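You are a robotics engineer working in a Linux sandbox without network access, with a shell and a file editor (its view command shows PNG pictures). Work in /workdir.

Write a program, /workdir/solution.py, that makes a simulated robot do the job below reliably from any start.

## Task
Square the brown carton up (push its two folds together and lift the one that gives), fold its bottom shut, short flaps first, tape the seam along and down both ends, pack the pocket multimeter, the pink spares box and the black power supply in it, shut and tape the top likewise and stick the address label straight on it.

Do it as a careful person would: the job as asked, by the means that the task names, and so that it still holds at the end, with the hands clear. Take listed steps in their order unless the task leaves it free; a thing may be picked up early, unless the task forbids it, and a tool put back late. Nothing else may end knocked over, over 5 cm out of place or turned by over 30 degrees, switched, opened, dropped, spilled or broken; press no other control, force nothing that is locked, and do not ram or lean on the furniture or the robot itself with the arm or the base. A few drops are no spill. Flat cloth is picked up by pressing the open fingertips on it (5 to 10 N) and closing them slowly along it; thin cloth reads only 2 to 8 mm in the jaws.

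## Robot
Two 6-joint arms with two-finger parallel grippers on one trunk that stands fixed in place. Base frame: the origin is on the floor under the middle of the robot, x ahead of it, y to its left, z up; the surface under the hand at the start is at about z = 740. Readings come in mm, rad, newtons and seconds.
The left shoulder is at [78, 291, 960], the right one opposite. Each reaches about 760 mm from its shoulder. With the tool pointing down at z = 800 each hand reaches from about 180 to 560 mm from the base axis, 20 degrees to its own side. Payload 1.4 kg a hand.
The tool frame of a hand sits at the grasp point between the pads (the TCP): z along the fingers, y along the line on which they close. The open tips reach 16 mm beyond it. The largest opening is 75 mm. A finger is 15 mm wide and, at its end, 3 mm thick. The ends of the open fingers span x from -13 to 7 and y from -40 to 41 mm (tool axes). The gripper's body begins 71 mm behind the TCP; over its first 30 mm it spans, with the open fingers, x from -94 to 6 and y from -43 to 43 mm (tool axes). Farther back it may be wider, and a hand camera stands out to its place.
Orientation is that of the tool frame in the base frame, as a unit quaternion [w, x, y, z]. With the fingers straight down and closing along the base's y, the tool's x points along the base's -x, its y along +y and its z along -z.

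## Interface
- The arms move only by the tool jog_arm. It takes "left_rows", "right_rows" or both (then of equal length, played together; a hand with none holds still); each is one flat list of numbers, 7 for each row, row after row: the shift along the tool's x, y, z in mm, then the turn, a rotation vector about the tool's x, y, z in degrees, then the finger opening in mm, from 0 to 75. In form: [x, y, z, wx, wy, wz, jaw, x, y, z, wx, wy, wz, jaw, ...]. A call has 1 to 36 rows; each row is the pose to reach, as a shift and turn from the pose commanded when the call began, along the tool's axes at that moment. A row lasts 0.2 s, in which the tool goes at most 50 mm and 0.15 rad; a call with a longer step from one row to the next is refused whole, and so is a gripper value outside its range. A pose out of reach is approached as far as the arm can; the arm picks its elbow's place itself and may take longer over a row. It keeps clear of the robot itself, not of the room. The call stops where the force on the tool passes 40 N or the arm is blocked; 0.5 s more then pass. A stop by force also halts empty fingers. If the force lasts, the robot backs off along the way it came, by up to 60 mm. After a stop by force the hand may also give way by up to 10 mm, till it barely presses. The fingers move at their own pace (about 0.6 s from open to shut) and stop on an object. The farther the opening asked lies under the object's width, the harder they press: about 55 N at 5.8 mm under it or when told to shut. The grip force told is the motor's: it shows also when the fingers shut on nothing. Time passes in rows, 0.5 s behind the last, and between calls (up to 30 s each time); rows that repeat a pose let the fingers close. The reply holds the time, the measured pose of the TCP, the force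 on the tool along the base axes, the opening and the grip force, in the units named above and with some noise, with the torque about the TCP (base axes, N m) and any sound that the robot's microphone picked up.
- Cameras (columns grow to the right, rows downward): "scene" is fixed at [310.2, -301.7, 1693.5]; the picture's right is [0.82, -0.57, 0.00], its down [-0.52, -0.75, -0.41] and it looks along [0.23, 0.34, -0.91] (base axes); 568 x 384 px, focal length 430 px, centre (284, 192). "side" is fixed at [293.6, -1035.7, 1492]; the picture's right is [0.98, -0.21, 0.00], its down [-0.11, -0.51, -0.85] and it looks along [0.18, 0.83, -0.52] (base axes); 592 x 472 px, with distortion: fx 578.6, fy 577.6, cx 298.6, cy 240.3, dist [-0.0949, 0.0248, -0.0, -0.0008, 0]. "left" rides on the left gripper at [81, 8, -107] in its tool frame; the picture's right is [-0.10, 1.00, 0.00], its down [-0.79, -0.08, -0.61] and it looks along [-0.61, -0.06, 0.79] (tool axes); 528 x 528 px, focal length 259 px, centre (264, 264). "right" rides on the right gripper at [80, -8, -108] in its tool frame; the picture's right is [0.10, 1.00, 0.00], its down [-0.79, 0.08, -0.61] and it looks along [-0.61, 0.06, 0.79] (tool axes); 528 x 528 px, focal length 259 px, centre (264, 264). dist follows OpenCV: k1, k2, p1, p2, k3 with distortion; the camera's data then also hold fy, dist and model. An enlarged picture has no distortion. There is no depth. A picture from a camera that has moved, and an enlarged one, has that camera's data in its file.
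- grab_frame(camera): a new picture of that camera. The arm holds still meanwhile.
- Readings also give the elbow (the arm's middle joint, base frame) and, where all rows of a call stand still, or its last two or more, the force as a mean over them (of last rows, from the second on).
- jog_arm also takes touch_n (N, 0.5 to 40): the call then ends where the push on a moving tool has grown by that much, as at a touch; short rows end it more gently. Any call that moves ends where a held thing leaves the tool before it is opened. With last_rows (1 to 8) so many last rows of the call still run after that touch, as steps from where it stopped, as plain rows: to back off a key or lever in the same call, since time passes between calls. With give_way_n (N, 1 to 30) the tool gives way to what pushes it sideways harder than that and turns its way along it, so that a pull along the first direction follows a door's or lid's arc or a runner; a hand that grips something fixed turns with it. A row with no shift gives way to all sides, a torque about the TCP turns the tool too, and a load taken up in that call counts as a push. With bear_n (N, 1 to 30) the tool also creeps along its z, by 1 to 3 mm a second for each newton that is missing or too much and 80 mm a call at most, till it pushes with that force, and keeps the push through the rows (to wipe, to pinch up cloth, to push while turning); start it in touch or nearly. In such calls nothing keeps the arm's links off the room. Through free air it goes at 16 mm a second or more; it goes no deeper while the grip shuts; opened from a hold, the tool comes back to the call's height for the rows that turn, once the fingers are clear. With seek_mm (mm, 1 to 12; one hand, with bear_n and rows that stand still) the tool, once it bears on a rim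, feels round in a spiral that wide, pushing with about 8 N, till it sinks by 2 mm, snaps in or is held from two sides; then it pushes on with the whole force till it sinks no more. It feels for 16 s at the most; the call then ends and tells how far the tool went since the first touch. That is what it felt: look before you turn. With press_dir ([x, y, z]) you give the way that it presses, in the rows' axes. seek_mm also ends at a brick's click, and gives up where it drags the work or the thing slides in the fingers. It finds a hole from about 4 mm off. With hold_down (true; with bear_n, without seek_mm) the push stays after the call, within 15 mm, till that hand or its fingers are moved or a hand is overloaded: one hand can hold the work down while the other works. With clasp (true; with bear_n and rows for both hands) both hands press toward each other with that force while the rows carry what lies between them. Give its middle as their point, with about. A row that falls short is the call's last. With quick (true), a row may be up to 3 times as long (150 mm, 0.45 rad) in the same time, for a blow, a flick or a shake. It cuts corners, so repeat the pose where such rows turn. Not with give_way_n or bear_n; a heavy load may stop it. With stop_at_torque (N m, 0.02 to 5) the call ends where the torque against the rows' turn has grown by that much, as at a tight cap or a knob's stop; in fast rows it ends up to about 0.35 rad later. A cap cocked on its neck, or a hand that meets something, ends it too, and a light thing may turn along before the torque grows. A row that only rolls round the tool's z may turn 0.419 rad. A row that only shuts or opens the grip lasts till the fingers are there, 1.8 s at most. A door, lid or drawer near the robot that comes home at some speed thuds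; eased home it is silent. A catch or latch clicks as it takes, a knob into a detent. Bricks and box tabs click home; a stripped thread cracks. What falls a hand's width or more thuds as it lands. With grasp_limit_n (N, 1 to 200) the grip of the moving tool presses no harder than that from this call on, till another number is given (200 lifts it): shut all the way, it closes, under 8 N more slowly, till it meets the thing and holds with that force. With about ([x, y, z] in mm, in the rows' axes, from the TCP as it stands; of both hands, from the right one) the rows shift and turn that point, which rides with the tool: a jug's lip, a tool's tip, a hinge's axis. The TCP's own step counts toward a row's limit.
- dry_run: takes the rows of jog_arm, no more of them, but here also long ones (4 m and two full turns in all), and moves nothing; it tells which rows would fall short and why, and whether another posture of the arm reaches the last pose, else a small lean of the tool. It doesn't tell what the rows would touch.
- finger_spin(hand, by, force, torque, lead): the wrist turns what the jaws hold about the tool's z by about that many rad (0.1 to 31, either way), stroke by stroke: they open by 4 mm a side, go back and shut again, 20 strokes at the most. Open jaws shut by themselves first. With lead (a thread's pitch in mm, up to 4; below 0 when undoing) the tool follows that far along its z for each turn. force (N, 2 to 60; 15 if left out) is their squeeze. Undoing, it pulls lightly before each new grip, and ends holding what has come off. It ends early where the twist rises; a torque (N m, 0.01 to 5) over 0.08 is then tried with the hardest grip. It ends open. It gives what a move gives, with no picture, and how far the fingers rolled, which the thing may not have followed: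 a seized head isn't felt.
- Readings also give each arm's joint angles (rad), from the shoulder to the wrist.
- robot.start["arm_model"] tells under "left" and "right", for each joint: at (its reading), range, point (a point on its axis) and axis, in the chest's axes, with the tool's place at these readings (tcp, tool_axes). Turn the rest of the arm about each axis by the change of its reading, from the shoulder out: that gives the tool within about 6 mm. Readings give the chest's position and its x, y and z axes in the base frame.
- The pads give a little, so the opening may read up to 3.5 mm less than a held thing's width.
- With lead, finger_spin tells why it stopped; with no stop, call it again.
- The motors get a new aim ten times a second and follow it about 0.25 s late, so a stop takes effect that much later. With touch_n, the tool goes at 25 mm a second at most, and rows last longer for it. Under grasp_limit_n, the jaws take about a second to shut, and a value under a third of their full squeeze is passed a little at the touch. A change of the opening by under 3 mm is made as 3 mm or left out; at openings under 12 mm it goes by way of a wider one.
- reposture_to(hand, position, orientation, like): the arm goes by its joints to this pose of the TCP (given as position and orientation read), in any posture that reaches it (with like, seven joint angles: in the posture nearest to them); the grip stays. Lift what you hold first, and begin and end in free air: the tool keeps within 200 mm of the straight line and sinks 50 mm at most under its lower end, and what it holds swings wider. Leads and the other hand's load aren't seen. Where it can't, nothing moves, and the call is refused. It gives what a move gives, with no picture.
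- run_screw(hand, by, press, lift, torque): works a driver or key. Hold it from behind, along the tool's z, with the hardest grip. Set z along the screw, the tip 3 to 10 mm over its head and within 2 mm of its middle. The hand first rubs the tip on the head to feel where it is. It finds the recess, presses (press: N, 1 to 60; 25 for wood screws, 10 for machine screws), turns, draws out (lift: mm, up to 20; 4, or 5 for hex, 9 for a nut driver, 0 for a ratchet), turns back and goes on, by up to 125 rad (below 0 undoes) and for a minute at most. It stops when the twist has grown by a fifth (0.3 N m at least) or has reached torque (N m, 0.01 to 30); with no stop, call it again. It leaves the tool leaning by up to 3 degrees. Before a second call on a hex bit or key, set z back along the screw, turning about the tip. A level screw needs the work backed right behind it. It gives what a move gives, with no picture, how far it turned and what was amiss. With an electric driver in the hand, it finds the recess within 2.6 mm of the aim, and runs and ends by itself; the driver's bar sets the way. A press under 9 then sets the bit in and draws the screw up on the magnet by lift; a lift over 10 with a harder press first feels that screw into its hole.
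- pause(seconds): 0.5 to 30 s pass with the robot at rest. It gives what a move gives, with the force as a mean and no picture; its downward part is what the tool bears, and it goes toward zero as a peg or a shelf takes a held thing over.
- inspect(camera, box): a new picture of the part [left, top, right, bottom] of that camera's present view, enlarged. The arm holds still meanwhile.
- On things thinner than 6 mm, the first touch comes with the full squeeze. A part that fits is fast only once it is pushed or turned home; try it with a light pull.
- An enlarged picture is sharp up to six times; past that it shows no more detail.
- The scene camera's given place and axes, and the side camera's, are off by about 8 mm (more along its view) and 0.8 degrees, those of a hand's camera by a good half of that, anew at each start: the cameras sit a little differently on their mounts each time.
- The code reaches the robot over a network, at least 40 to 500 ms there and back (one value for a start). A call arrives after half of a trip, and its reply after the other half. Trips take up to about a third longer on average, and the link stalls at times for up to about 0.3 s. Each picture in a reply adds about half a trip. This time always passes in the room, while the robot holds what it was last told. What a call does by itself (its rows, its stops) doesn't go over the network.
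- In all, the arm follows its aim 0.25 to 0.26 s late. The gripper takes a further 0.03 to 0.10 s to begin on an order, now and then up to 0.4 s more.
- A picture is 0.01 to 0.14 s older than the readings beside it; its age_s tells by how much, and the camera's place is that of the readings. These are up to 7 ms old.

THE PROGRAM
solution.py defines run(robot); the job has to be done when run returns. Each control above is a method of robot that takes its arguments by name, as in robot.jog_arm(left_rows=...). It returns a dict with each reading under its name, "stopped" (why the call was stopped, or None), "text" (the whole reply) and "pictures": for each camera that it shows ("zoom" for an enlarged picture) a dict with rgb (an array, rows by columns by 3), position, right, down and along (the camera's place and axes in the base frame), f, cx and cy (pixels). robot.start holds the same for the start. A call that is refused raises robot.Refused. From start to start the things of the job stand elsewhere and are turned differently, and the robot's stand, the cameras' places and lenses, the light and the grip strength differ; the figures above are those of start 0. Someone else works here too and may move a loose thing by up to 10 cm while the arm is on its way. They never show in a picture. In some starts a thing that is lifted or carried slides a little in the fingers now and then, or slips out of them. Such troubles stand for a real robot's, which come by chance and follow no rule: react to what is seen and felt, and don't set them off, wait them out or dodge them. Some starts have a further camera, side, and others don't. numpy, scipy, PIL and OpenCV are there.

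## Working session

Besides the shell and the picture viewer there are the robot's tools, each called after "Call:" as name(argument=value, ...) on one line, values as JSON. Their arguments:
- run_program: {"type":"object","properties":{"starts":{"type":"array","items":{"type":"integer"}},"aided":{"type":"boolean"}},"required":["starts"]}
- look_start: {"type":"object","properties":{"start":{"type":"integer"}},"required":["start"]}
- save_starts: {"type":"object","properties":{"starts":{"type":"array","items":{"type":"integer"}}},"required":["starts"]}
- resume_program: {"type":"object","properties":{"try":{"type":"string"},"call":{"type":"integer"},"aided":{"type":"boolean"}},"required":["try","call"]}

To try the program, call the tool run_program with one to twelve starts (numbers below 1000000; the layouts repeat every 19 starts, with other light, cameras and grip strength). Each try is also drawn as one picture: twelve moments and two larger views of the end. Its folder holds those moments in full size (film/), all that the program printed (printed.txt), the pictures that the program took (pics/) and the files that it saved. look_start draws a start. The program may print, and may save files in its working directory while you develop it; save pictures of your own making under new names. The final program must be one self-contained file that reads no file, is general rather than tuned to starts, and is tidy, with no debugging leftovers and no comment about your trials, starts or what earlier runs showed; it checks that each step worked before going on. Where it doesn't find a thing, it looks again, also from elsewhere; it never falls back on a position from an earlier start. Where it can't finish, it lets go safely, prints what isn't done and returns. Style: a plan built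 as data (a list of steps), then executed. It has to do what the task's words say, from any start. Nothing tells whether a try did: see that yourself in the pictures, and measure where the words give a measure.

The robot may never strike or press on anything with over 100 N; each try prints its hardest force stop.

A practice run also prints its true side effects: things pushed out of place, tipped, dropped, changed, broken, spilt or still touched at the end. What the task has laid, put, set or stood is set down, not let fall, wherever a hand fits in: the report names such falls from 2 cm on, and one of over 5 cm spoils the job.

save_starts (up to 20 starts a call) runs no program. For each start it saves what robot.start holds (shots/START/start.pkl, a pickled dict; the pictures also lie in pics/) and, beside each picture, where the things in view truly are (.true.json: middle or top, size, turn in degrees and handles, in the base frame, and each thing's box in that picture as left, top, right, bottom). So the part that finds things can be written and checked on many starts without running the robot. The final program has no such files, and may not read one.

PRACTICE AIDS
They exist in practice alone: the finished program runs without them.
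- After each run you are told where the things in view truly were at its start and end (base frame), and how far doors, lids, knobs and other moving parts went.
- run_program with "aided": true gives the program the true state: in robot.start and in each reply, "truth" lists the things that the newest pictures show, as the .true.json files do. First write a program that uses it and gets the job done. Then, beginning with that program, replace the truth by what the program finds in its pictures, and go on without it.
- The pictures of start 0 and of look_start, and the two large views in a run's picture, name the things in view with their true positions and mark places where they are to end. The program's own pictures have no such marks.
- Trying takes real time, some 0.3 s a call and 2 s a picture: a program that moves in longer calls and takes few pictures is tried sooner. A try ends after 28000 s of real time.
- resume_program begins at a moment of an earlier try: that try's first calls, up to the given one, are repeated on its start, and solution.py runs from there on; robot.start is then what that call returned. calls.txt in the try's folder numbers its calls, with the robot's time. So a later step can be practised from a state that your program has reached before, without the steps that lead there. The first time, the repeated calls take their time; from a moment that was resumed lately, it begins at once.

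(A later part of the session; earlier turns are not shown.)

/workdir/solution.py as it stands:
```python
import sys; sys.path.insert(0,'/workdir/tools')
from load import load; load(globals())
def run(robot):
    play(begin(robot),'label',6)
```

```bash
cd /workdir && cat src/base.py src/world.py | cut -c1-170; cat tools/l.sh; ls runs/065*
```

```text
import collections
import contextlib
import copy
import functools
import itertools
import math
import re
import numpy as np
import cv2
from scipy.optimize import least_squares
from scipy.sparse import coo_matrix
from scipy.sparse.csgraph import connected_components
from scipy.spatial.distance import cdist
from scipy.spatial.transform import Rotation

TABLE = 740.0
UP = np.array([0.0, 0.0, 1.0])
SIDES = ("left", "right")


def vec(*a):
    return np.array(a, float)


def norm(v):
    return math.sqrt(np.dot(v, v))


def unit(v):
    return np.asarray(v, float) / norm(v)


def cross(a, b):
    return vec(a[1] * b[2] - a[2] * b[1], a[2] * b[0] - a[0] * b[2], a[0] * b[1] - a[1] * b[0])


def cos(deg):
    return math.cos(math.radians(deg))


def sin(deg):
    return math.sin(math.radians(deg))


def rot(axis, deg):
    return Rotation.from_rotvec(unit(axis) * math.radians(deg)).as_matrix()


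def rotvec(R):
    return Rotation.from_matrix(R).as_rotvec()


def from_rotvec(w):
    return Rotation.from_rotvec(w).as_matrix()


def from_quat(q):
    return Rotation.from_quat([q[1], q[2], q[3], q[0]]).as_matrix()


def to_quat(R):
    x, y, z, w = Rotation.from_matrix(R).as_quat()
    return [float(w), float(x), float(y), float(z)]


def frame(z, x=None, y=None):
    """Tool axes with the fingers along z and its x (or y) as near as can be to the given one."""
    z = unit(z)
    if x is None:
        x = cross(y, z)
    x = unit(np.asarray(x, float) - z * np.dot(x, z))
    return np.column_stack([x, cross(z, x), z])


def heading(deg):
    a = math.radians(deg)
    return vec(math.cos(a), math.sin(a), 0)


def bearing(v):
    return math.degrees(math.atan2(v[1], v[0]))


def wrap(deg, period=360.0):
    return (deg + period / 2) % period - period / 2


UPPER, FORE, FORE_BEND, WRIST, HAND, CRANK = 264.0, 252.2, 0.2402, 73.7, 166.6, 43.5
LIMITS = np.array([[-2.58, 3.01], [-1.535, 2.059], [0.035, 3.054], [-1.535, 1.535], [0.035, 3.106], [-2.059, 2.059]])


def joints_for(side, p, R, zero=0.0):
    """Joint angles (elbow up) for a tool pose, and their least distance from a limit (below 0: out of reach)."""
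    s = 1.0 if side == "left" else -1.0
    w = p - R[:, 2] * HAND - R[:, 0] * CRANK - vec(60, 300 * s, 960)
    phi = math.atan2(w[1], w[0])
    r, n = vec(math.cos(phi), math.sin(phi), 0), vec(-math.sin(phi), math.cos(phi), 0)
    z = R[:, 2]
    pitch = math.atan2(z @ r, z[2]) % (2 * math.pi)
    link = r * math.sin(pitch) + UP * math.cos(pitch)
    yaw = math.asin(max(-1.0, min(1.0, z @ n)))
    a, b = w @ r - 20 - WRIST * math.sin(pitch), w[2] - WRIST * math.cos(pitch)
    d = math.hypot(a, b)
    c = (d * d - UPPER ** 2 - FORE ** 2) / (2 * UPPER * FORE)
    bend = math.acos(max(-1.0, min(1.0, c)))
    j2 = math.atan2(a, b) - math.atan2(FORE * math.sin(bend), UPPER + FORE * math.cos(bend))
    j3 = bend + FORE_BEND
    x0 = cross(n, link)
    roll = math.atan2(cross(x0, R[:, 0]) @ z, x0 @ R[:, 0])
    q = vec(-s * phi, j2, j3, pitch - j2 - j3, math.pi / 2 + s * yaw, -s * roll)
    room = min(np.min(q - zero - LIMITS[:, 0]), np.min(LIMITS[:, 1] - q + zero), (UPPER + FORE - d) / 60.0)
    return q, room
class Box:
    def __init__(self, pose, size):
        self.pose, self.half = pose, np.array(size, float) / 2

    def distance(self, points):
        q = np.abs((points - self.pose.p) @ self.pose.R) - self.half
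        return np.linalg.norm(np.maximum(q, 0), axis=-1) + np.minimum(q.max(-1), 0)

    def at(self, place):
        return Box(place @ self.pose, 2 * self.half)


def block(pose, x, y, z):
    """A box given by its spans along the axes of a pose."""
    spans = np.array([x, y, z], float)
    return Box(pose @ Pose(spans.mean(1)), np.abs(spans[:, 1] - spans[:, 0]))


def level(p, yaw):
    return Pose(p, rot(UP, yaw))


def string_of_balls(a, b, radius, step=None, n=None):
    n = n or max(1, math.ceil(norm(np.subtract(b, a)) / (step or radius)))
    return np.column_stack([np.linspace(a, b, n + 1), np.full(n + 1, radius)])


@functools.lru_cache(None)
def hand_balls(side, jaw):
    """The hand as balls (x, y, z, radius) in the TCP's axes."""
    eye = (86, 8 if side == "left" else -8, -114)
    parts = [string_of_balls((-43, 0, -120), (-43, 0, -165), 34), string_of_balls((-10, 0, -135), eye, 8, 16), [(*eye, 19)]]
    for s in (-1, 1):
        for f in np.linspace(0, 1, 8):
            for y in (jaw / 2 + 1.5, jaw / 2 + 1.5 + 20 * f):
                parts.append(string_of_balls((6, s * y, 15 - 86 * f), (-7 - 86 * f, s * y, 15 - 86 * f), 1.5, 16))
        for y in (15, 42):
            parts.append(string_of_balls((-8, s * y, -86), (-80, s * y, -86), 15))
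    return np.vstack(parts)


def arm_balls(side, tcp, jaw, carried=None):
    """Hand, wrist and arm as balls in the base frame."""
    balls = hand_balls(side, round(jaw / 5) * 5)
    if carried is not None:
        balls = np.vstack([balls, carried])
    q = joints_for(side, tcp.p, tcp.R)[0]
    r = heading(math.degrees(q[0]) * (-1 if side == "left" else 1))
    along = lambda pitch: r * math.sin(pitch) + UP * math.cos(pitch)
    elbow = vec(60, 300 if side == "left" else -300, 960) + r * 20 + along(q[1]) * UPPER
    knuckle = tcp @ vec(-CRANK, 0, -HAND)
    link, out = along(q[1] + q[2] + q[3]), along(q[1] + q[2] + q[3] - math.pi / 2)
    wrist, motor = knuckle - link * WRIST, Pose(knuckle, np.column_stack([link, cross(out, link), out]))
    return np.vstack([carried_along(tcp, balls), carried_along(motor, MOTOR_BALLS),
                      string_of_balls(knuckle, wrist, 42, n=2), string_of_balls(wrist, elbow, 44, n=FOREARM_BALLS - 1)])


def clearance(balls, boxes):
    return min((np.min(b.distance(balls[:, :3]) - balls[:, 3]) for b in boxes), default=500.0)


def apart(balls, others):
    return np.min(cdist(balls[:, :3], others[:, :3]) - balls[:, 3:] - others[:, 3])


TABLE_TOP = block(ORIGIN, (-500, 1500), (-1500, 1500), (0, TABLE))
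STAND = [block(ORIGIN, (-300, 168), (-450, 450), (0, 884)), *(block(ORIGIN, (0, 120), (s * 245, s * 355), (0, 1005)) for s in (-1, 1))]
TRUNK_FRONT, FOREARM_BALLS = 95.0, 7
MOTOR_BALLS = np.array([(19 * cos(a), 19 * sin(a), z, 15) for a in range(0, 360, 60) for z in (52, 79)])

LONG, WIDE, HIGH, FLAP, CARD = 220.0, 150.0, 96.0, 76.0, 3.5
ON_FLAPS, ON_BOTTOM = HIGH + FLAP, HIGH + CARD


class Carton:
    """The opened carton. Its pose lies in the middle of its lower end, x to the right, z to its upper end;
    rim is the height of the upper creases, skew how far it is out of square, folded how far the upper flaps are bent in."""
    PLACES = {"left": (-1, 0), "right": (1, 0), "near": (0, -1), "far": (0, 1)}

    def __init__(self, pose, rim, skew=0.0, **folded):
        self.pose, self.rim, self.skew = pose, rim, skew
        self.folded = {**dict.fromkeys(self.PLACES, 0.0), **folded}
        self.u, self.t = pose.R[:, 0], cross(UP, pose.R[:, 0])
        self.stands, self.flat = pose.R[2, 2] > 0.7, min(self.folded["near"], self.folded["far"]) > 84
        self.place = level((*(pose @ vec(0, 0, rim - HIGH / 2))[:2], TABLE), bearing(self.u))

    def bent(self, **folded):
        return Carton(self.pose, self.rim, self.skew, **{**self.folded, **folded})

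    def moved(self, pose):
        return Carton(pose, self.rim, self.skew, **self.folded)

    def loose(self):
        """The flaps that have been bent and lie uppermost, unless they are held flat."""
        bent = [name for name, angle in self.folded.items() if angle > 15 and not self.flat]
        return [name for name in bent if name not in SIDES] or bent

    def at(self, x=0.0, y=0.0, z=0.0):
        return self.pose @ vec(x, y, self.rim + z)

    def holds(self, point):
        """Whether a point lies between the walls or the upright flaps."""
        return block(self.pose, (-LONG / 2, LONG / 2), (-WIDE / 2, WIDE / 2), (0, self.rim + FLAP)).distance(point) < 0

    def flap(self, name, angle=None):
        """A flap's pose: in the middle of its crease, y outward from its face, z toward its free edge."""
        (x, y), s, c = self.PLACES[name], sin(self.skew), cos(self.skew)
        out, up = self.pose.R @ vec(x * c, y - x * s, 0), self.pose.R[:, 2]
        upright = Pose(self.at(x * LONG / 2 + y * s * WIDE / 2, y * c * WIDE / 2, -CARD * abs(x)), frame(up, y=out))
        return upright.turned(cross(out, up), self.folded[name] if angle is None else angle)

    def leaf(self, name, angle=None):
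        half = (WIDE if self.PLACES[name][0] else LONG) / 2 - 3
        return block(self.flap(name, angle), (-half, half), (0, CARD), (0, FLAP))

    def boxes(self):
        parts = []
        for name, (x, _) in self.PLACES.items():
            crease, half, wall = self.flap(name, 0), (WIDE if x else LONG) / 2, HIGH - 2 * CARD * abs(x)
            parts.append(block(crease, (-half, half), (0, CARD), (-wall, 0)))
            if not (self.flat and x):
                parts.append(self.leaf(name))
            if self.rim == ON_FLAPS:
                parts.append(block(crease, (3 - half, half - 3), (0, CARD), (-wall - FLAP, -wall)))
        if self.rim == ON_BOTTOM:
            parts.append(block(self.pose, (-LONG / 2, LONG / 2), (-WIDE / 2, WIDE / 2), (0, 2 * CARD)))
        return parts


def lying(place, rim, skew=0.0):
    """The carton on its side with the upper end toward the robot; place is on the table under the middle of its walls."""
    return Carton(place @ Pose((0, rim - HIGH / 2, WIDE / 2 * cos(skew) + CARD), rot((1, 0, 0), 90)), rim, skew)


def flat_carton(place, opened=2.0):
    """The panels of the carton lying on its front wall; place is under the middle of that wall, x toward the right fold."""
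    boxes, corner = [], place @ Pose((-LONG / 2, 0, CARD + 1))
    for length, turn in ((LONG, opened), (WIDE, 180 - opened), (LONG, opened), (WIDE, 0)):
        crease = HIGH / 2 - (CARD if length == WIDE else 0)
        boxes.append(block(corner, (0, length), (-crease, crease), (-CARD, 0)))
        boxes += [block(corner, (3, length - 3), (s * crease, s * (crease + FLAP)), (-CARD, 0)) for s in (-1, 1)]
        corner = corner @ Pose((length, 0, 0), rot((0, -1, 0), turn))
    return boxes


def brick(x, y, z):
    return block(ORIGIN, (-x / 2, x / 2), (-y / 2, y / 2), (0, z))


def carried_along(place, balls):
    return np.column_stack([place @ balls[:, :3], balls[:, 3]])


FLAT, GUN, LABEL, LEAFLET = "flat carton", "tape gun", "address label", "leaflet"
METER, SPARES, SUPPLY = "pocket multimeter", "pink spares box", "black power supply"
ITEMS = {METER: (105.0, 55.0, 29.0), SPARES: (90.0, 50.0, 28.0), SUPPLY: (80.0, 45.0, 30.0)}
LABEL_HEIGHT, SHEET = 75.0, Pose((0, 0, 0), rot((-1, 0, 0), 28))
PINCH = Pose((0, -40, LABEL_HEIGHT))
LABEL_BALLS = np.vstack([string_of_balls(PINCH @ (x, 0, 0), PINCH @ (x, 85, -14), 18) for x in (-22, 22)])

# Each thing's axes start on the table: under an item's middle (x along it), the label's middle (y into the feeder),
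# the middle of the leaflet's foot (y backward) and the middle of the gun's roll (x toward its nose).
BODIES = {**{name: [brick(*size)] for name, size in ITEMS.items()},
          FLAT: [block(ORIGIN, (-110, 260), (-124, 124), (0, 13))],
          LABEL: [block(ORIGIN, (-60, 60), (-33, 85), (0, 76)), block(ORIGIN, (-39, 39), (-58, 0), (73, 77))],
          LEAFLET: [block(SHEET, (-210, 210), (0, 100), (0, 300))],
          GUN: [block(level((0, 0, 0), yaw), (-52, 52), (-24, 24), (0, 56)) for yaw in (0, 45, 90, 135)]
          + [block(ORIGIN, (-186, -55), (-37, -13), (0, 46)), block(level((0, 0, 0), -30), (50, 132), (-14, 24), (0, 58))]}
ROLLER, HANDLE = Pose((103.5, -61, 30)), vec(-88, -25.5, 26)
GUN_BALLS = np.vstack([[(28 * cos(a), 28 * sin(a), 30, 27) for a in range(0, 360, 45)],
                       string_of_balls((-175, -25, 30), (-60, -25, 30), 16), string_of_balls((104, -61, 10), (104, -61, 46), 12),
                       string_of_balls((88, -38, 8), (88, -38, 50), 7), string_of_balls((-55, -40, 3), (95, -60, 3), 5, 15)])


def item_balls(name):
    length, width, height = ITEMS[name]
    r = height / 2
    return np.vstack([string_of_balls((r - length / 2, y, r), (length / 2 - r, y, r), r) for y in (r - width / 2, width / 2 - r)])


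# How a thing is held: its width at the grip, the opening and the force for it, its shape, its working point and its load.
Hold = collections.namedtuple("Hold", "width opening force balls point load")
HOLDS = {**{name: Hold(size[1] - 2, size[1] + 20, 22, item_balls(name), ORIGIN, (1.0, UP * 15)) for name, size in ITEMS.items()},
         GUN: Hold(22, 60, 200, GUN_BALLS, ROLLER, (4.0, vec(-105, 50, -5))), LABEL: Hold(0, 14, 20, LABEL_BALLS, PINCH, None)}
#!/bin/bash
# l.sh RUN [from-pattern] [to-pattern]: compact log
for d in /workdir/runs/$1*; do echo "== ${d##*/}"; sed -n "/${2:-.}/,/${3:-ZZZZ}/p" $d/log.txt | sed -E "s/ (${X:-lB|rB|fB|kB|lw})=[0-9-]+//g; s/ (kt|ft|lt|rt)=-?[0-3]\b//g; s/rip(, rip)+/rip+/; s/ +/ /g" | cut -c1-${W:-140}; grep -A14 Traceback $d/printed.txt | tail -5; done
runs/065_start1:
calls.txt
film
film.png
log.txt
mark_long.pkl
mark_room.pkl
mark_share.pkl
mark_short.pkl
mark_square.pkl
mark_stood.pkl
mark_survey.pkl
mark_trouble1.pkl
mark_trouble2.pkl
mark_trouble3.pkl
mark_trouble4.pkl
mark_trouble5.pkl
mark_trouble6.pkl
mark_tuck.pkl
p001_left.pkl
p001_left.png
p002_left.pkl
p002_left.png
p003_left.pkl
p003_left.png
p004_left.pkl
p004_left.png
p005_left.pkl
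p005_left.png
p006_left.pkl
p006_left.png
p007_left.pkl
p007_left.png
p008_left.pkl
p008_left.png
p009_left.pkl
p009_left.png
p010_left.pkl
p010_left.png
p011_left.pkl
p011_left.png
p012_left.pkl
p012_left.png
p013_left.pkl
p013_left.png
p014_left.pkl
p014_left.png
p015_right.pkl
p015_right.png
p016_right.pkl
p016_right.png
p017_right.pkl
p017_right.png
p018_right.pkl
p018_right.png
p019_right.pkl
p019_right.png
p020_right.pkl
p020_right.png
p021_right.pkl
p021_right.png
p022_right.pkl
p022_right.png
p023_right.pkl
p023_right.png
p024_right.pkl
p024_right.png
p025_right.pkl
p025_right.png
p026_right.pkl
p026_right.png
p027_right.pkl
p027_right.png
p028_right.pkl
p028_right.png
p029_left.pkl
p029_left.png
p030_held_left.pkl
p030_held_left.png
p031_held_left.pkl
p031_held_left.png
p032_left.pkl
p032_left.png
p033_left.pkl
p033_left.png
p034_left.pkl
p034_left.png
p035_held_left.pkl
p035_held_left.png
p036_held_left.pkl
p036_held_left.png
p037_left.pkl
p037_left.png
p038_left.pkl
p038_left.png
p039_right.pkl
p039_right.png
p040_left.pkl
p040_left.png
p041_right.pkl
p041_right.png
p042_left.pkl
p042_left.png
p043_right.pkl
p043_right.png
p044_left.pkl
p044_left.png
p045_right.pkl
p045_right.png
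p046_left.pkl
p046_left.png
p047_right.pkl
p047_right.png
p048_left.pkl
p048_left.png
p049_left.pkl
p049_left.png
p050_left.pkl
p050_left.png
p051_left.pkl
p051_left.png
p052_left.pkl
p052_left.png
p053_left.pkl
p053_left.png
p054_left.pkl
p054_left.png
p055_right.pkl
p055_right.png
p056_right.pkl
p056_right.png
p057_right.pkl
p057_right.png
p058_right.pkl
p058_right.png
p059_right.pkl
p059_right.png
p060_right.pkl
< truncated lines 438-1644 >
....png
p062_right.pkl
p062_right.png
p063_left.pkl
p063_left.png
p064_right.pkl
p064_right.png
p065_left.pkl
p065_left.png
p066_right.pkl
p066_right.png
p067_left.pkl
p067_left.png
p068_right.pkl
p068_right.png
p069_left.pkl
p069_left.png
p070_right.pkl
p070_right.png
p071_left.pkl
p071_left.png
p072_right.pkl
p072_right.png
p074_left.pkl
p074_left.png
p075_right.pkl
p075_right.png
p076_left.pkl
p076_left.png
p077_right.pkl
p077_right.png
p078_left.pkl
p078_left.png
p079_right.pkl
p079_right.png
p081_left.pkl
p081_left.png
p082_right.pkl
p082_right.png
p083_left.pkl
p083_left.png
p084_right.pkl
p084_right.png
p085_left.pkl
p085_left.png
p086_right.pkl
p086_right.png
p088_left.pkl
p088_left.png
p089_right.pkl
p089_right.png
p090_left.pkl
p090_left.png
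p091_right.pkl
p091_right.png
p092_left.pkl
p092_left.png
p093_right.pkl
p093_right.png
p094_left.pkl
p094_left.png
p095_right.pkl
p095_right.png
p096_left.pkl
p096_left.png
p097_right.pkl
p097_right.png
p098_left.pkl
p098_left.png
p099_right.pkl
p099_right.png
p100_left.pkl
p100_left.png
p101_right.pkl
p101_right.png
p102_left.pkl
p102_left.png
p103_right.pkl
p103_right.png
p104_left.pkl
p104_left.png
p105_right.pkl
p105_right.png
p106_left.pkl
p106_left.png
p107_right.pkl
p107_right.png
p108_left.pkl
p108_left.png
p109_right.pkl
p109_right.png
p110_left.pkl
p110_left.png
p111_right.pkl
p111_right.png
p112_left.pkl
p112_left.png
p113_right.pkl
p113_right.png
p114_right.pkl
p114_right.png
p115_held_right.pkl
p115_held_right.png
p116_left.pkl
p116_left.png
p117_held_right.pkl
p117_held_right.png
p118_held_right.pkl
p118_held_right.png
p119_right.pkl
p119_right.png
p120_left.pkl
p120_left.png
p121_right.pkl
p121_right.png
p122_left.pkl
p122_left.png
p123_right.pkl
p123_right.png
p124_left.pkl
p124_left.png
p125_right.pkl
p125_right.png
p126_left.pkl
p126_left.png
p127_right.pkl
p127_right.png
p128_left.pkl
p128_left.png
p129_right.pkl
p129_right.png
p130_left.pkl
p130_left.png
p131_right.pkl
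p131_right.png
p132_left.pkl
p132_left.png
p133_right.pkl
p133_right.png
p134_left.pkl
p134_left.png
p135_right.pkl
p135_right.png
p136_left.pkl
p136_left.png
p137_left.pkl
p137_left.png
p138_right.pkl
p138_right.png
p139_left.pkl
p139_left.png
p140_held_left.pkl
p140_held_left.png
p141_held_left.pkl
p141_held_left.png
p142_left.pkl
p142_left.png
p143_right.pkl
p143_right.png
p144_held_right.pkl
p144_held_right.png
p145_right.pkl
p145_right.png
p146_held_right.pkl
p146_held_right.png
p147_right.pkl
p147_right.png
p148_right.pkl
p148_right.png
p149_right.pkl
p149_right.png
p150_right.pkl
p150_right.png
p151_right.pkl
p151_right.png
p152_left.pkl
p152_left.png
p153_left.pkl
p153_left.png
p154_held_left.pkl
p154_held_left.png
p155_held_left.pkl
p155_held_left.png
p156_left.pkl
p156_left.png
p157_left.pkl
p157_left.png
p158_right.pkl
p158_right.png
p159_held_right.pkl
p159_held_right.png
p160_right.pkl
p160_right.png
p161_held_right.pkl
p161_held_right.png
p162_right.pkl
p162_right.png
p163_right.pkl
p163_right.png
p164_right.pkl
p164_right.png
p165_held_right.pkl
p165_held_right.png
p166_right.pkl
p166_right.png
p167_held_right.pkl
p167_held_right.png
p168_right.pkl
p168_right.png
p169_right.pkl
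p169_right.png
p170_left.pkl
p170_left.png
p171_right.pkl
p171_right.png
p172_left.pkl
p172_left.png
p173_right.pkl
p173_right.png
p174_left.pkl
p174_left.png
p175_right.pkl
p175_right.png
p176_left.pkl
p176_left.png
p177_right.pkl
p177_right.png
p178_left.pkl
p178_left.png
p179_right.pkl
p179_right.png
p180_left.pkl
p180_left.png
p181_right.pkl
p181_right.png
p182_right.pkl
p182_right.png
p183_held_right.pkl
p183_held_right.png
p184_left.pkl
p184_left.png
p185_held_right.pkl
p185_held_right.png
p186_held_right.pkl
p186_held_right.png
p187_right.pkl
p187_right.png
p188_left.pkl
p188_left.png
p189_right.pkl
p189_right.png
p190_left.pkl
p190_left.png
p191_right.pkl
p191_right.png
p192_left.pkl
p192_left.png
p193_right.pkl
p193_right.png
p194_left.pkl
p194_left.png
p195_right.pkl
p195_right.png
p196_left.pkl
p196_left.png
p197_right.pkl
p197_right.png
p198_left.pkl
p198_left.png
p199_right.pkl
p199_right.png
p200_right.pkl
p200_right.png
p201_held_right.pkl
p201_held_right.png
p202_held_right.pkl
p202_held_right.png
p203_right.pkl
p203_right.png
p204_right.pkl
p204_right.png
p205_held_right.pkl
p205_held_right.png
p206_right.pkl
p206_right.png
p208_right.pkl
p208_right.png
p209_right.pkl
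p209_right.png
p210_left.pkl
p210_left.png
p211_right.pkl
p211_right.png
p212_left.pkl
p212_left.png
p213_right.pkl
p213_right.png
pics
printed.txt
s060_trouble_scene.pkl
s060_trouble_scene.png
s073_trouble_scene.pkl
s073_trouble_scene.png
s080_trouble_scene.pkl
s080_trouble_scene.png
s087_trouble_scene.pkl
s087_trouble_scene.png
s207_pressed_side.pkl
s207_pressed_side.png
solution.py

runs/065_start6:
calls.txt
film
film.png
log.txt
mark_aside.pkl
mark_back.pkl
mark_got.pkl
mark_gun.pkl
mark_label.pkl
mark_laid.pkl
mark_long.pkl
mark_long2.pkl
mark_pm.pkl
mark_pp.pkl
mark_ps.pkl
mark_room.pkl
mark_share.pkl
mark_short.pkl
mark_short2.pkl
mark_square.pkl
mark_stood.pkl
mark_survey.pkl
mark_tape.pkl
mark_tape2.pkl
mark_tuck.pkl
mark_tuck2.pkl
mark_up.pkl
p001_left.pkl
p001_left.png
p002_left.pkl
p002_left.png
p003_left.pkl
p003_left.png
p004_left.pkl
p004_left.png
p005_left.pkl
p005_left.png
p006_left.pkl
p006_left.png
p007_left.pkl
p007_left.png
p008_left.pkl
p008_left.png
p009_left.pkl
p009_left.png
p010_left.pkl
p010_left.png
p011_left.pkl
p011_left.png
p012_left.pkl
p012_left.png
p013_left.pkl
p013_left.png
p014_left.pkl
p014_left.png
p015_right.pkl
p015_right.png
p016_right.pkl
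p016_right.png
p017_right.pkl
p017_right.png
p018_right.pkl
p018_right.png
p019_right.pkl
p019_right.png
p020_right.pkl
p020_right.png
p021_right.pkl
p021_right.png
p022_right.pkl
p022_right.png
p023_right.pkl
p023_right.png
p024_right.pkl
p024_right.png
p025_right.pkl
p025_right.png
p026_right.pkl
p026_right.png
p027_right.pkl
p027_right.png
p028_right.pkl
p028_right.png
p029_right.pkl
p029_right.png
p030_held_right.pkl
p030_held_right.png
p031_held_right.pkl
p031_held_right.png
p032_right.pkl
p032_right.png
p033_left.pkl
p033_left.png
p034_held_left.pkl
p034_held_left.png
p035_held_left.pkl
p035_held_left.png
p036_left.pkl
p036_left.png
p037_left.pkl
p037_left.png
p038_right.pkl
p038_right.png
p039_left.pkl
p039_left.png
p040_right.pkl
p040_right.png
p041_left.pkl
p041_left.png
p042_right.pkl
p042_right.png
p043_left.pkl
p043_left.png
p044_right.pkl
p044_right.png
p045_left.pkl
p045_left.png
p046_left.pkl
p046_left.png
p047_right.pkl
p047_right.png
p048_left.pkl
p048_left.png
p049_right.pkl
p049_right.png
p050_left.pkl
p050_left.png
p051_right.pkl
p051_right.png
p052_left.pkl
p052_left.png
p053_right.pkl
p053_right.png
p054_left.pkl
p054_left.png
p055_right.pkl
p055_right.png
p056_left.pkl
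p056_left.png
p057_right.pkl
p057_right.png
p058_left.pkl
p058_left.png
p059_right.pkl
p059_right.png
p060_right.pkl
p060_right.png
p061_held_right.pkl
p061_held_right.png
p062_left.pkl
p062_left.png
p063_held_right.pkl
p063_held_right.png
p064_held_right.pkl
p064_held_right.png
p065_right.pkl
p065_right.png
p066_left.pkl
p066_left.png
p067_right.pkl
p067_right.png
p068_left.pkl
p068_left.png
p069_right.pkl
p069_right.png
p070_left.pkl
p070_left.png
p071_right.pkl
p071_right.png
p072_left.pkl
p072_left.png
p073_right.pkl
p073_right.png
p074_left.pkl
p074_left.png
p075_right.pkl
p075_right.png
p076_left.pkl
p076_left.png
p077_right.pkl
p077_right.png
p078_left.pkl
p078_left.png
p079_left.pkl
p079_left.png
p080_right.pkl
p080_right.png
p081_left.pkl
p081_left.png
p082_left.pkl
p082_left.png
p083_held_left.pkl
p083_held_left.png
p084_held_left.pkl
p084_held_left.png
p085_left.pkl
p085_left.png
p086_right.pkl
p086_right.png
p087_held_right.pkl
p087_held_right.png
p088_right.pkl
p088_right.png
p089_held_right.pkl
p089_held_right.png
p090_right.pkl
p090_right.png
p091_right.pkl
p091_right.png
p092_right.pkl
p092_right.png
p093_right.pkl
p093_right.png
p094_right.pkl
p094_right.png
p095_left.pkl
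p095_left.png
p096_held_left.pkl
p096_held_left.png
p097_held_left.pkl
p097_held_left.png
p098_left.pkl
p098_left.png
p099_right.pkl
p099_right.png
p100_held_right.pkl
p100_held_right.png
p101_right.pkl
p101_right.png
p102_held_right.pkl
p102_held_right.png
p103_right.pkl
p103_right.png
p104_right.pkl
p104_right.png
p105_right.pkl
p105_right.png
p106_held_right.pkl
p106_held_right.png
p107_right.pkl
p107_right.png
p108_held_right.pkl
p108_held_right.png
p109_right.pkl
p109_right.png
p110_right.pkl
p110_right.png
p111_left.pkl
p111_left.png
p112_right.pkl
p112_right.png
p113_left.pkl
p113_left.png
p114_right.pkl
p114_right.png
p115_left.pkl
p115_left.png
p116_right.pkl
p116_right.png
p117_left.pkl
p117_left.png
p118_right.pkl
p118_right.png
p119_left.pkl
p119_left.png
p120_right.pkl
p120_right.png
p121_left.pkl
p121_left.png
p122_right.pkl
p122_right.png
p123_right.pkl
p123_right.png
p124_held_right.pkl
p124_held_right.png
p125_left.pkl
p125_left.png
p126_held_right.pkl
p126_held_right.png
p127_held_right.pkl
p127_held_right.png
p128_right.pkl
p128_right.png
p129_left.pkl
p129_left.png
p130_right.pkl
p130_right.png
p131_left.pkl
p131_left.png
p132_right.pkl
p132_right.png
p133_left.pkl
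p133_left.png
p134_right.pkl
p134_right.png
p135_left.pkl
p135_left.png
p136_right.pkl
p136_right.png
p137_left.pkl
p137_left.png
p138_right.pkl
p138_right.png
p139_left.pkl
p139_left.png
p140_right.pkl
p140_right.png
p141_right.pkl
p141_right.png
p142_held_right.pkl
p142_held_right.png
p143_held_right.pkl
p143_held_right.png
p144_right.pkl
p144_right.png
p145_right.pkl
p145_right.png
p146_held_right.pkl
p146_held_right.png
p147_right.pkl
p147_right.png
p149_right.pkl
p149_right.png
p150_left.pkl
p150_left.png
p151_right.pkl
p151_right.png
p152_left.pkl
p152_left.png
p153_right.pkl
p153_right.png
pics
printed.txt
s148_pressed_side.pkl
s148_pressed_side.png
solution.py

runs/065_start8:
calls.txt
film
film.png
log.txt
mark_aside.pkl
mark_back.pkl
mark_got.pkl
mark_gun.pkl
mark_label.pkl
mark_laid.pkl
mark_long.pkl
mark_long2.pkl
mark_pm.pkl
mark_pp.pkl
mark_ps.pkl
mark_room.pkl
mark_share.pkl
mark_short.pkl
mark_short2.pkl
mark_square.pkl
mark_stood.pkl
mark_survey.pkl
mark_tape.pkl
mark_tape2.pkl
mark_tuck.pkl
mark_tuck2.pkl
mark_up.pkl
p001_left.pkl
p001_left.png
p002_left.pkl
p002_left.png
p003_left.pkl
p003_left.png
p004_left.pkl
p004_left.png
p005_left.pkl
p005_left.png
p006_left.pkl
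p006_left.png
p007_left.pkl
p007_left.png
p008_left.pkl
p008_left.png
p009_left.pkl
p009_left.png
p010_left.pkl
p010_left.png
p011_left.pkl
p011_left.png
p012_left.pkl
p012_left.png
p013_left.pkl
p013_left.png
p014_left.pkl
p014_left.png
p015_right.pkl
p015_right.png
p016_right.pkl
p016_right.png
p017_right.pkl
p017_right.png
p018_right.pkl
p018_right.png
p019_right.pkl
p019_right.png
p020_right.pkl
p020_right.png
p021_right.pkl
p021_right.png
p022_right.pkl
p022_right.png
p023_right.pkl
p023_right.png
p024_right.pkl
p024_right.png
p025_right.pkl
p025_right.png
p026_right.pkl
p026_right.png
p027_right.pkl
p027_right.png
p028_right.pkl
p028_right.png
p029_right.pkl
p029_right.png
p030_held_right.pkl
p030_held_right.png
p031_held_right.pkl
p031_held_right.png
p032_right.pkl
p032_right.png
p033_left.pkl
p033_left.png
p034_right.pkl
p034_right.png
p035_left.pkl
p035_left.png
p036_right.pkl
p036_right.png
p037_left.pkl
p037_left.png
p038_right.pkl
p038_right.png
p039_left.pkl
p039_left.png
p040_right.pkl
p040_right.png
p041_left.pkl
p041_left.png
p042_left.pkl
p042_left.png
p043_right.pkl
p043_right.png
p044_left.pkl
p044_left.png
p045_right.pkl
p045_right.png
p046_left.pkl
p046_left.png
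p047_right.pkl
p047_right.png
p048_left.pkl
p048_left.png
p049_right.pkl
p049_right.png
p050_left.pkl
p050_left.png
p051_right.pkl
p051_right.png
p052_left.pkl
p052_left.png
p053_right.pkl
p053_right.png
p054_left.pkl
p054_left.png
p055_right.pkl
p055_right.png
p056_right.pkl
p056_right.png
p057_held_right.pkl
p057_held_right.png
p058_left.pkl
p058_left.png
p059_held_right.pkl
p059_held_right.png
p060_held_right.pkl
p060_held_right.png
p061_right.pkl
p061_right.png
p062_left.pkl
p062_left.png
p063_right.pkl
p063_right.png
p064_left.pkl
p064_left.png
p065_right.pkl
p065_right.png
p066_left.pkl
p066_left.png
p067_right.pkl
p067_right.png
p068_left.pkl
p068_left.png
p069_right.pkl
p069_right.png
p070_left.pkl
p070_left.png
p071_left.pkl
p071_left.png
p072_right.pkl
p072_right.png
p073_left.pkl
p073_left.png
p074_left.pkl
p074_left.png
p075_held_left.pkl
p075_held_left.png
p076_held_left.pkl
p076_held_left.png
p077_left.pkl
p077_left.png
p078_right.pkl
p078_right.png
p079_held_right.pkl
p079_held_right.png
p080_right.pkl
p080_right.png
p081_held_right.pkl
p081_held_right.png
p082_right.pkl
p082_right.png
p083_right.pkl
p083_right.png
p084_right.pkl
p084_right.png
p085_right.pkl
p085_right.png
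p086_right.pkl
p086_right.png
p087_left.pkl
p087_left.png
p088_held_left.pkl
p088_held_left.png
p089_held_left.pkl
p089_held_left.png
p090_left.pkl
p090_left.png
p091_right.pkl
p091_right.png
p092_held_right.pkl
p092_held_right.png
p093_right.pkl
p093_right.png
p094_held_right.pkl
p094_held_right.png
p095_right.pkl
p095_right.png
p096_right.pkl
p096_right.png
p097_left.pkl
p097_left.png
p098_held_left.pkl
p098_held_left.png
p099_held_left.pkl
p099_held_left.png
p100_left.pkl
p100_left.png
p101_right.pkl
p101_right.png
p102_held_right.pkl
p102_held_right.png
p103_right.pkl
p103_right.png
p104_held_right.pkl
p104_held_right.png
p105_right.pkl
p105_right.png
p106_right.pkl
p106_right.png
p107_left.pkl
p107_left.png
p108_right.pkl
p108_right.png
p109_left.pkl
p109_left.png
p110_right.pkl
p110_right.png
p111_left.pkl
p111_left.png
p112_right.pkl
p112_right.png
p113_left.pkl
p113_left.png
p114_right.pkl
p114_right.png
p115_left.pkl
p115_left.png
p116_right.pkl
p116_right.png
p117_left.pkl
p117_left.png
p118_right.pkl
p118_right.png
p119_right.pkl
p119_right.png
p120_held_right.pkl
p120_held_right.png
p121_left.pkl
p121_left.png
p122_held_right.pkl
p122_held_right.png
p123_held_right.pkl
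p123_held_right.png
p124_right.pkl
p124_right.png
p125_left.pkl
p125_left.png
p126_right.pkl
p126_right.png
p127_left.pkl
p127_left.png
p128_right.pkl
p128_right.png
p129_left.pkl
p129_left.png
p130_right.pkl
p130_right.png
p131_left.pkl
p131_left.png
p132_right.pkl
p132_right.png
p133_left.pkl
p133_left.png
p134_right.pkl
p134_right.png
p135_left.pkl
p135_left.png
p136_right.pkl
p136_right.png
p137_left.pkl
p137_left.png
p138_right.pkl
p138_right.png
p139_left.pkl
p139_left.png
p140_right.pkl
p140_right.png
p141_right.pkl
p141_right.png
p142_held_right.pkl
p142_held_right.png
p143_held_right.pkl
p143_held_right.png
p144_right.pkl
p144_right.png
p145_right.pkl
p145_right.png
p146_held_right.pkl
p146_held_right.png
p147_right.pkl
p147_right.png
p149_right.pkl
p149_right.png
p150_left.pkl
p150_left.png
p151_right.pkl
p151_right.png
p152_left.pkl
p152_left.png
p153_right.pkl
p153_right.png
pics
printed.txt
s148_pressed_side.pkl
s148_pressed_side.png
solution.py
```

```bash
cd /workdir && cat src/dev.py tools/build.py tools/lab.py | cut -c1-200
```

```text
# development helpers (never part of the final program)
import json, pickle, os, time, sys
from PIL import Image
np.set_printoptions(precision=1, suppress=True, linewidth=200)
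_log = open('log.txt', 'a')
def L(*a):
    print(*a, file=_log); _log.flush()
_n = [0]
def savepic(pic, name, rig=None, truth=None):
    Image.fromarray(pic['rgb']).save(name + '.png')
    d = {k: v for k, v in pic.items() if k != 'rgb'}
    if rig is not None:
        d['now'] = {k: v for k, v in rig.now.items() if k not in ('pictures', 'truth', 'text')}
    d['truth'] = truth
    pickle.dump(d, open(name + '.pkl', 'wb'))
def proj(pic, P):
    d = np.asarray(P, float) - pic['position']
    z = d @ np.asarray(pic['along'])
    return np.stack([pic['cx'] + pic['f'] * (d @ np.asarray(pic['right'])) / z, pic['cy'] + pic['f'] * (d @ np.asarray(pic['down'])) / z], -1)
FIX = {}; TR = {}
def fixed_cam(rig, cam):
    if cam not in FIX:
        FIX[cam] = rig.robot.start.get('pictures', {}).get(cam) or rig.robot.grab_frame(camera=cam)['pictures'][cam]
    return FIX[cam]
def snap(rig, name, cam='side', at=None, size=250):
    if at is None:
        r = rig.robot.grab_frame(camera=cam); pic = r['pictures'][cam]
    else:
        base = fixed_cam(rig, cam) if cam in ('side', 'scene') else rig.robot.grab_frame(camera=cam)['pictures'][cam]
        u = proj(base, at); H, W = base['rgb'].shape[:2]
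        s = base['f'] * size / np.linalg.norm(np.asarray(at) - base['position'])
        sy = s * H / W
        u = [min(max(u[0], s), W - s), min(max(u[1], sy), H - sy)]
        box = [max(0, u[0] - s), max(0, u[1] - sy), min(W, u[0] + s), min(H, u[1] + sy)]
        r = rig.robot.inspect(camera=cam, box=[int(round(b)) for b in box]); pic = r['pictures']['zoom']
    _n[0] += 1
    savepic(pic, f's{_n[0]:03d}_{name}_{cam}', rig, list(TR.values()))
    return pic
CALLS = []
class Counted:
    def __init__(self, robot, n=0):
        self._r, self.n = robot, n
        self.start, self.Refused = robot.start, robot.Refused
    def __getattr__(self, name):
        f = getattr(self._r, name)
        def call(**k):
            self.n += 1
            r = f(**k)
            for x in (r.get('truth') or []): TR[x['name']] = x
            if r.get('stopped') or 'out of reach' in r.get('text', ''): L('   !! call', self.n, r.get('stopped'), [l for l in r['text'].splitlines() if 'reach' in l][:1])
            if r.get('sound'): L('   sound', self.n, r['sound'])
            return r
        return call
def pk(o):
    return ('P', o.p, o.R) if isinstance(o, Pose) else {k: pk(v) for k, v in o.items()} if isinstance(o, dict) else [pk(v) for v in o] if isinstance(o, list) else ('O', type(o).__name__, pk({k: v for 
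def unpk(o):
    if isinstance(o, tuple) and len(o) == 3 and isinstance(o[0], str) and o[0] == 'P': return Pose(o[1], o[2])
    if isinstance(o, tuple) and len(o) == 3 and isinstance(o[0], str) and o[0] == 'O':
        x = globals()[o[1]].__new__(globals()[o[1]]); x.__dict__.update(unpk(o[2])); return x
    return {k: unpk(v) for k, v in o.items()} if isinstance(o, dict) else [unpk(v) for v in o] if isinstance(o, list) else o
JOB=[None]; FAKE=os.getcwd().startswith('/tmp/fake')
def mark(job, name):
    rig=job.rig; state={k:v for k,v in job.__dict__.items() if k not in('rig','left','right')}
    pickle.dump(dict(n=rig.robot.n, hands=pk(rig.hands), world=pk(rig.world), now={k: v for k, v in rig.now.items() if k != 'pictures'}, tr=TR, fix=FIX, frame=pk(FRAME), state=pk(state)), open(f'mark_
    L(f'MARK {name} call {rig.robot.n} t={rig.now["clock"]:.0f}')
def begin(robot, run=None, name=None):
    if run is None:
        rig = Rig(Counted(robot)); TR.update({x['name']: x for x in robot.start.get('truth') or []})
        for c in ('side', 'scene'):
            if c in robot.start['pictures']: FIX[c] = robot.start['pictures'][c]
        JOB[0]=Job(rig); return JOB[0]
    import glob
    m = pickle.load(open(glob.glob(f'/workdir/runs/{run}*/mark_{name}.pkl')[0], 'rb'))
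    rig = Rig.__new__(Rig); rig.robot = Counted(robot, m['n']); rig.now = m['now']
    rig.hands = unpk(m['hands']); rig.left, rig.right = rig.hands['left'], rig.hands['right']
    for h in rig.hands.values(): h.rig = rig; h.__dict__.setdefault('astray',False)
    rig.world = {**unpk(m['world']),'stand':STAND}; TR.update(m['tr']); FIX.update(m['fix']); FRAME[:]=unpk(m['frame'])
    JOB[0]=job=Job(rig); job.__dict__.update(unpk(m['state'])); job.brink=job.brink or 300; job.packed=job.packed if isinstance(job.packed,dict) else dict.fromkeys(job.packed,ORIGIN); job.labelled=int
FRAME=[]
def note(*a):
    rig=JOB[0].rig
    if not FAKE: line(rig,' '.join(str(np.round(x,1)) if not isinstance(x,str) else x for x in a)+' '+' '.join(x[7:] for x in rig.now['text'].splitlines() if x.startswith('heard')))
def true_place(name):
    key,off,k={FLAT:('brown carton',(0,0,0),0),GUN:('blue tape gun',(35,11,0),0),LEAFLET:('carton leaflet',(0,-93,0),0),LABEL:(LABEL,(0,0,0),0)}.get(name,(name,(0,0,0),90))
    if key in TR: return level((*TR[key]['centre'][:2],TABLE),TR[key]['yaw']+k)@Pose(off)
def off(p,t,period=360):
    if t is None or not FRAME: return ''
    t=FRAME[0]@t; return f'err {(t.inv()@p.p)[:2]} {wrap(bearing(p.R[:,0])-bearing(t.R[:,0]),period):.1f}'
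def spy(g):
    snap0,loc0,lc0,survey0=Job.snapshot,locate,locate_carton,survey
    def snapshot(self,side,bare=False):
        v=snap0(self,side,bare); _n[0]+=1; v.n=_n[0]; f=f'p{_n[0]:03d}_{"held_" if bare else ""}{side}'; Image.fromarray(v.rgb).save(f+'.png')
        pickle.dump(dict(view=pk({k:x for k,x in v.__dict__.items() if k not in('rgb','shade','edges','free')}),free=np.packbits(v.free),truth=dict(TR),box=pk(self.box),world=pk(self.rig.world),frame=
    def loc(views,outline,*a):
        t=time.time(); s=loc0(views,outline,*a); n=next(k for k,o in [*LOOKS.items(),*INSIDE_LOOKS.items()] if o is outline)
        if len(views)<5 or not s.sure: L(f'   see {n.split()[0 if n==SPARES else -1]} p{views[0].n} e{s.edges:.2f} c{s.colours:.2f} d{s.doubt:.1f} {"" if s.sure else "UNSURE"} moved',vec(*a[0].gap(s.f
        return s
    def lc(views,box,*a):
        t=time.time(); s=lc0(views,box,*a); b=s.found; w=[TR.get(f'brown carton {k} wall') for k in SIDES]
        tp=level((*(np.add(w[0]['centre'],w[1]['centre'])/2)[:2],TABLE),TR['brown carton']['yaw']) if all(w) else None
        L(f'   see box p{views[0].n} e{s.edges:.2f} d{s.doubt:.1f} {"" if s.sure else "UNSURE"} moved',vec(*box.pose.gap(b.pose)),off(b.place,tp,180),f'skew {b.skew:.0f}/{90-w[0]["now"] if w[0] else 0
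        return s
    def sv(job):
        survey0(job); N=[n for n in job.places if true_place(n)]
        if N:
            A,B=(np.array([f(n).p[:2] for n in N]) for f in(true_place,job.places.get)); a,b=A-A.mean(0),B-B.mean(0); R=rot(UP,math.degrees(math.atan2(np.sum(a[:,0]*b[:,1]-a[:,1]*b[:,0]),np.sum(a*b)))
            FRAME[:]=[Pose(vec(*B.mean(0),0)-R@vec(*A.mean(0),0),R)]; L('survey edge',job.edge,job.brink,'worst',round(max(norm((FRAME[0]@true_place(n)).p-job.places[n].p) for n in N),1))
    if not FAKE: Job.snapshot=snapshot; g['locate']=loc; g['locate_carton']=lc; PLAN[0]=PLAN[0]._replace(action=sv)
MARKS=dict(zip([x.name for x in PLAN],'survey share gun room square stood slid short tuck long tape up pm aside pp ps short2 tuck2 long2 tape2 back got laid label'.split()))
class Stop(BaseException): pass
LAST=[None]; NT=[0,99]
def done(job,step):
    n=MARKS[step.name]
    if FAKE: L(n)
    else: mark(job,n)
    if n==LAST[0]: raise Stop
def failed(job,step,e):
    import traceback; NT[0]+=1; L('TROUBLE',MARKS[step.name],e,'@'+'>'.join(f'{f.name}:{f.lineno}' for f in traceback.extract_tb(e.__traceback__) if f.filename.endswith('steps.py')))
    if not FAKE: line(job.rig,'   at'); snap(job.rig,'trouble','scene'); mark(job,f'trouble{NT[0]}')
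    if NT[0]>=NT[1] or FAKE: raise Stop
def play(job,last=None,troubles=99,upset=False):
    LAST[0]=last; NT[:]=0,troubles
    try:
        if upset: free_hands(job); take_stock(job)
        left=carry_out(job,PLAN); L('LEFT',[MARKS[x.name] for x in left]); free_hands(job)
    except Stop: pass
    except Exception:
        import traceback
        if FAKE: raise
        L(traceback.format_exc(limit=-4))
def flaps():
    return ' '.join(f"{''.join(w[0] if w not in ('bottom','back') else ('B' if w=='bottom' else 'k') for w in n.split()[2:4])}={x['now']:.0f}" for n,x in sorted(TR.items()) if 'now' in x and abs(x['no
def line(rig, tag, sides=SIDES):
    c = TR.get('brown carton', {})
    L(tag, *(s[0]+'m%d,%d,%d F%d,%d,%d'%(*np.round(rig.hands[s].miss),*np.round(rig.now.get(s+"_mean force",rig.now[s+"_force"]))) for s in sides), flaps(), 'C', *(int(v) for v in [*c.get('centre',())
def dsnap(name,size=110):
    if FAKE: return
    job=JOB[0]; snap(job.rig,name,'side' if 'side' in FIX else 'scene',label_place(job.box)@vec(0,20,10),size)
def snap_on(tag,size=120,at=None):
    """take zoomed pictures whenever note(tag) is called"""
    g=globals(); old=g['note']
    def n2(*a):
        old(*a); rig=JOB[0].rig
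        if a[0]==tag:
            for c in FIX: snap(rig,tag,c,at() if at else (rig.left.pose.p+rig.right.pose.p)/2,size)
    g['note']=n2
# build.py: write the final, self-contained solution.py from src/
import re
parts=[open(f'/workdir/src/{m}.py').read().strip('\n') for m in 'base rig world cam edges find look steps plan'.split()]
text='\n\n\n'.join(parts)+'\n'
text=re.sub(r'^ *(note|dsnap|done|failed)\(.*\n','',text,flags=re.M)
open('/workdir/solution.py','w').write(text); open('/workdir/old/final.py','w').write(text); compile(text,'solution.py','exec'); print(len(text.splitlines()),'lines')
# offline helpers: exec(open('/workdir/tools/lab.py').read())
import sys,glob; sys.path.insert(0,'/workdir/tools')
from load import load; import os; os.makedirs('/tmp/w',exist_ok=True); os.chdir('/tmp/w'); load(globals())
ALL=pickle.load(open('/workdir/tools/layouts.pkl','rb'))
EDGES=[300,154,310,180,150,194,150,300,290,150,230,156,335,320,296,345,220,290,196]
class R0:
    Refused=ZeroDivisionError
    start=pickle.load(open('/workdir/shots/0/start.pkl','rb'))
def newjob(n=None):
    job=Job(Rig(R0)); JOB[0]=job
    if n is not None:
        for k,p in unpk(ALL[n]).items(): job.know(FLAT if k=='carton' else k,p)
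        job.edge=EDGES[n]; job.gun_home=job.places[GUN]
    return job
def lv(run,n):
    f=glob.glob(f'/workdir/runs/{run}/p{n:03d}_*.png')[0]; d=pickle.load(open(f[:-3]+'pkl','rb'))
    v=View.__new__(View); v.__dict__.update(unpk(d['view'])); v.rgb=np.array(Image.open(f).convert('RGB')); v.free=np.unpackbits(d['free'])[:528*528].reshape(528,528)
    shade=np.log(cv2.GaussianBlur(v.rgb.astype(np.float32),(0,0),0.8)+8); v.shade,v.edges=shade-v.wood(shade,unpk(d['world']).get('carton',())),edge_map(shade,v.free); v.n=n
    v.d={k:unpk(x) for k,x in d.items() if k not in('view','free')}; v.others=[b for k,bs in v.d['world'].items() if k not in('carton','table') for b in bs]; return v
def draw(v,*outlines,crop=None,k=1,others=()):
    im=cv2.resize(v.rgb,None,fx=k,fy=k,interpolation=cv2.INTER_CUBIC)
    for o,c in zip(outlines,[(255,0,0),(0,255,0),(0,200,255)]):
        for u in v.project(o.points[v.shows(o.points,[*o.boxes,*others])]): cv2.circle(im,tuple(int(x) for x in (u+.5)*k),1,c,-1)
    if crop is not None:
        c=np.clip(v.project(crop[0]),crop[1],528-crop[1]).astype(int)*k; r=crop[1]*k; im=im[c[1]-r:c[1]+r,c[0]-r:c[0]+r]
    return im
def tile(ims,cols=4,out='/workdir/v/a.png'):
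    h,w=max(i.shape[0] for i in ims),max(i.shape[1] for i in ims); W=np.zeros((h*((len(ims)+cols-1)//cols),w*cols,3),np.uint8)
    for j,i in enumerate(ims): W[j//cols*h:j//cols*h+i.shape[0],j%cols*w:j%cols*w+i.shape[1]]=i
    Image.fromarray(W).save(out)
def held_view(run,n):
    v=lv(run,n); h=v.d['hands'][v.side]
    class RG: now=v.d['now']
    h.rig=RG; return v,h
def atmark(run,name):
    job=begin(R0,run,name); return job
def topview(job,extra=(),k=0.9):
    im=np.full((int(620*k),int(1150*k),3),255,np.uint8); P=lambda p:(int((480-p[1])*k),int((760-p[0])*k))
    for b in (job.kept_free if job.kept_free is not None else ()): cv2.circle(im,P(b),int(b[3]*k),(235,235,200),-1)
    for name,bs in job.rig.world.items():
        for b in bs if name!='table' else ():
            c=np.array([P(b.pose@(b.half*s)) for s in itertools.product((-1,1),repeat=3)],np.int32); cv2.polylines(im,[cv2.convexHull(c)],True,{METER:(200,160,0),SPARES:(255,0,160),SUPPLY:(0,0,0)}.get
    cv2.line(im,P((job.edge,480)),P((job.edge,-670)),(0,160,0)); cv2.line(im,P((140,job.brink)),P((760,job.brink)),(0,160,0))
    for p in extra: cv2.circle(im,P(p),2,(255,0,0),-1)
    return im
```

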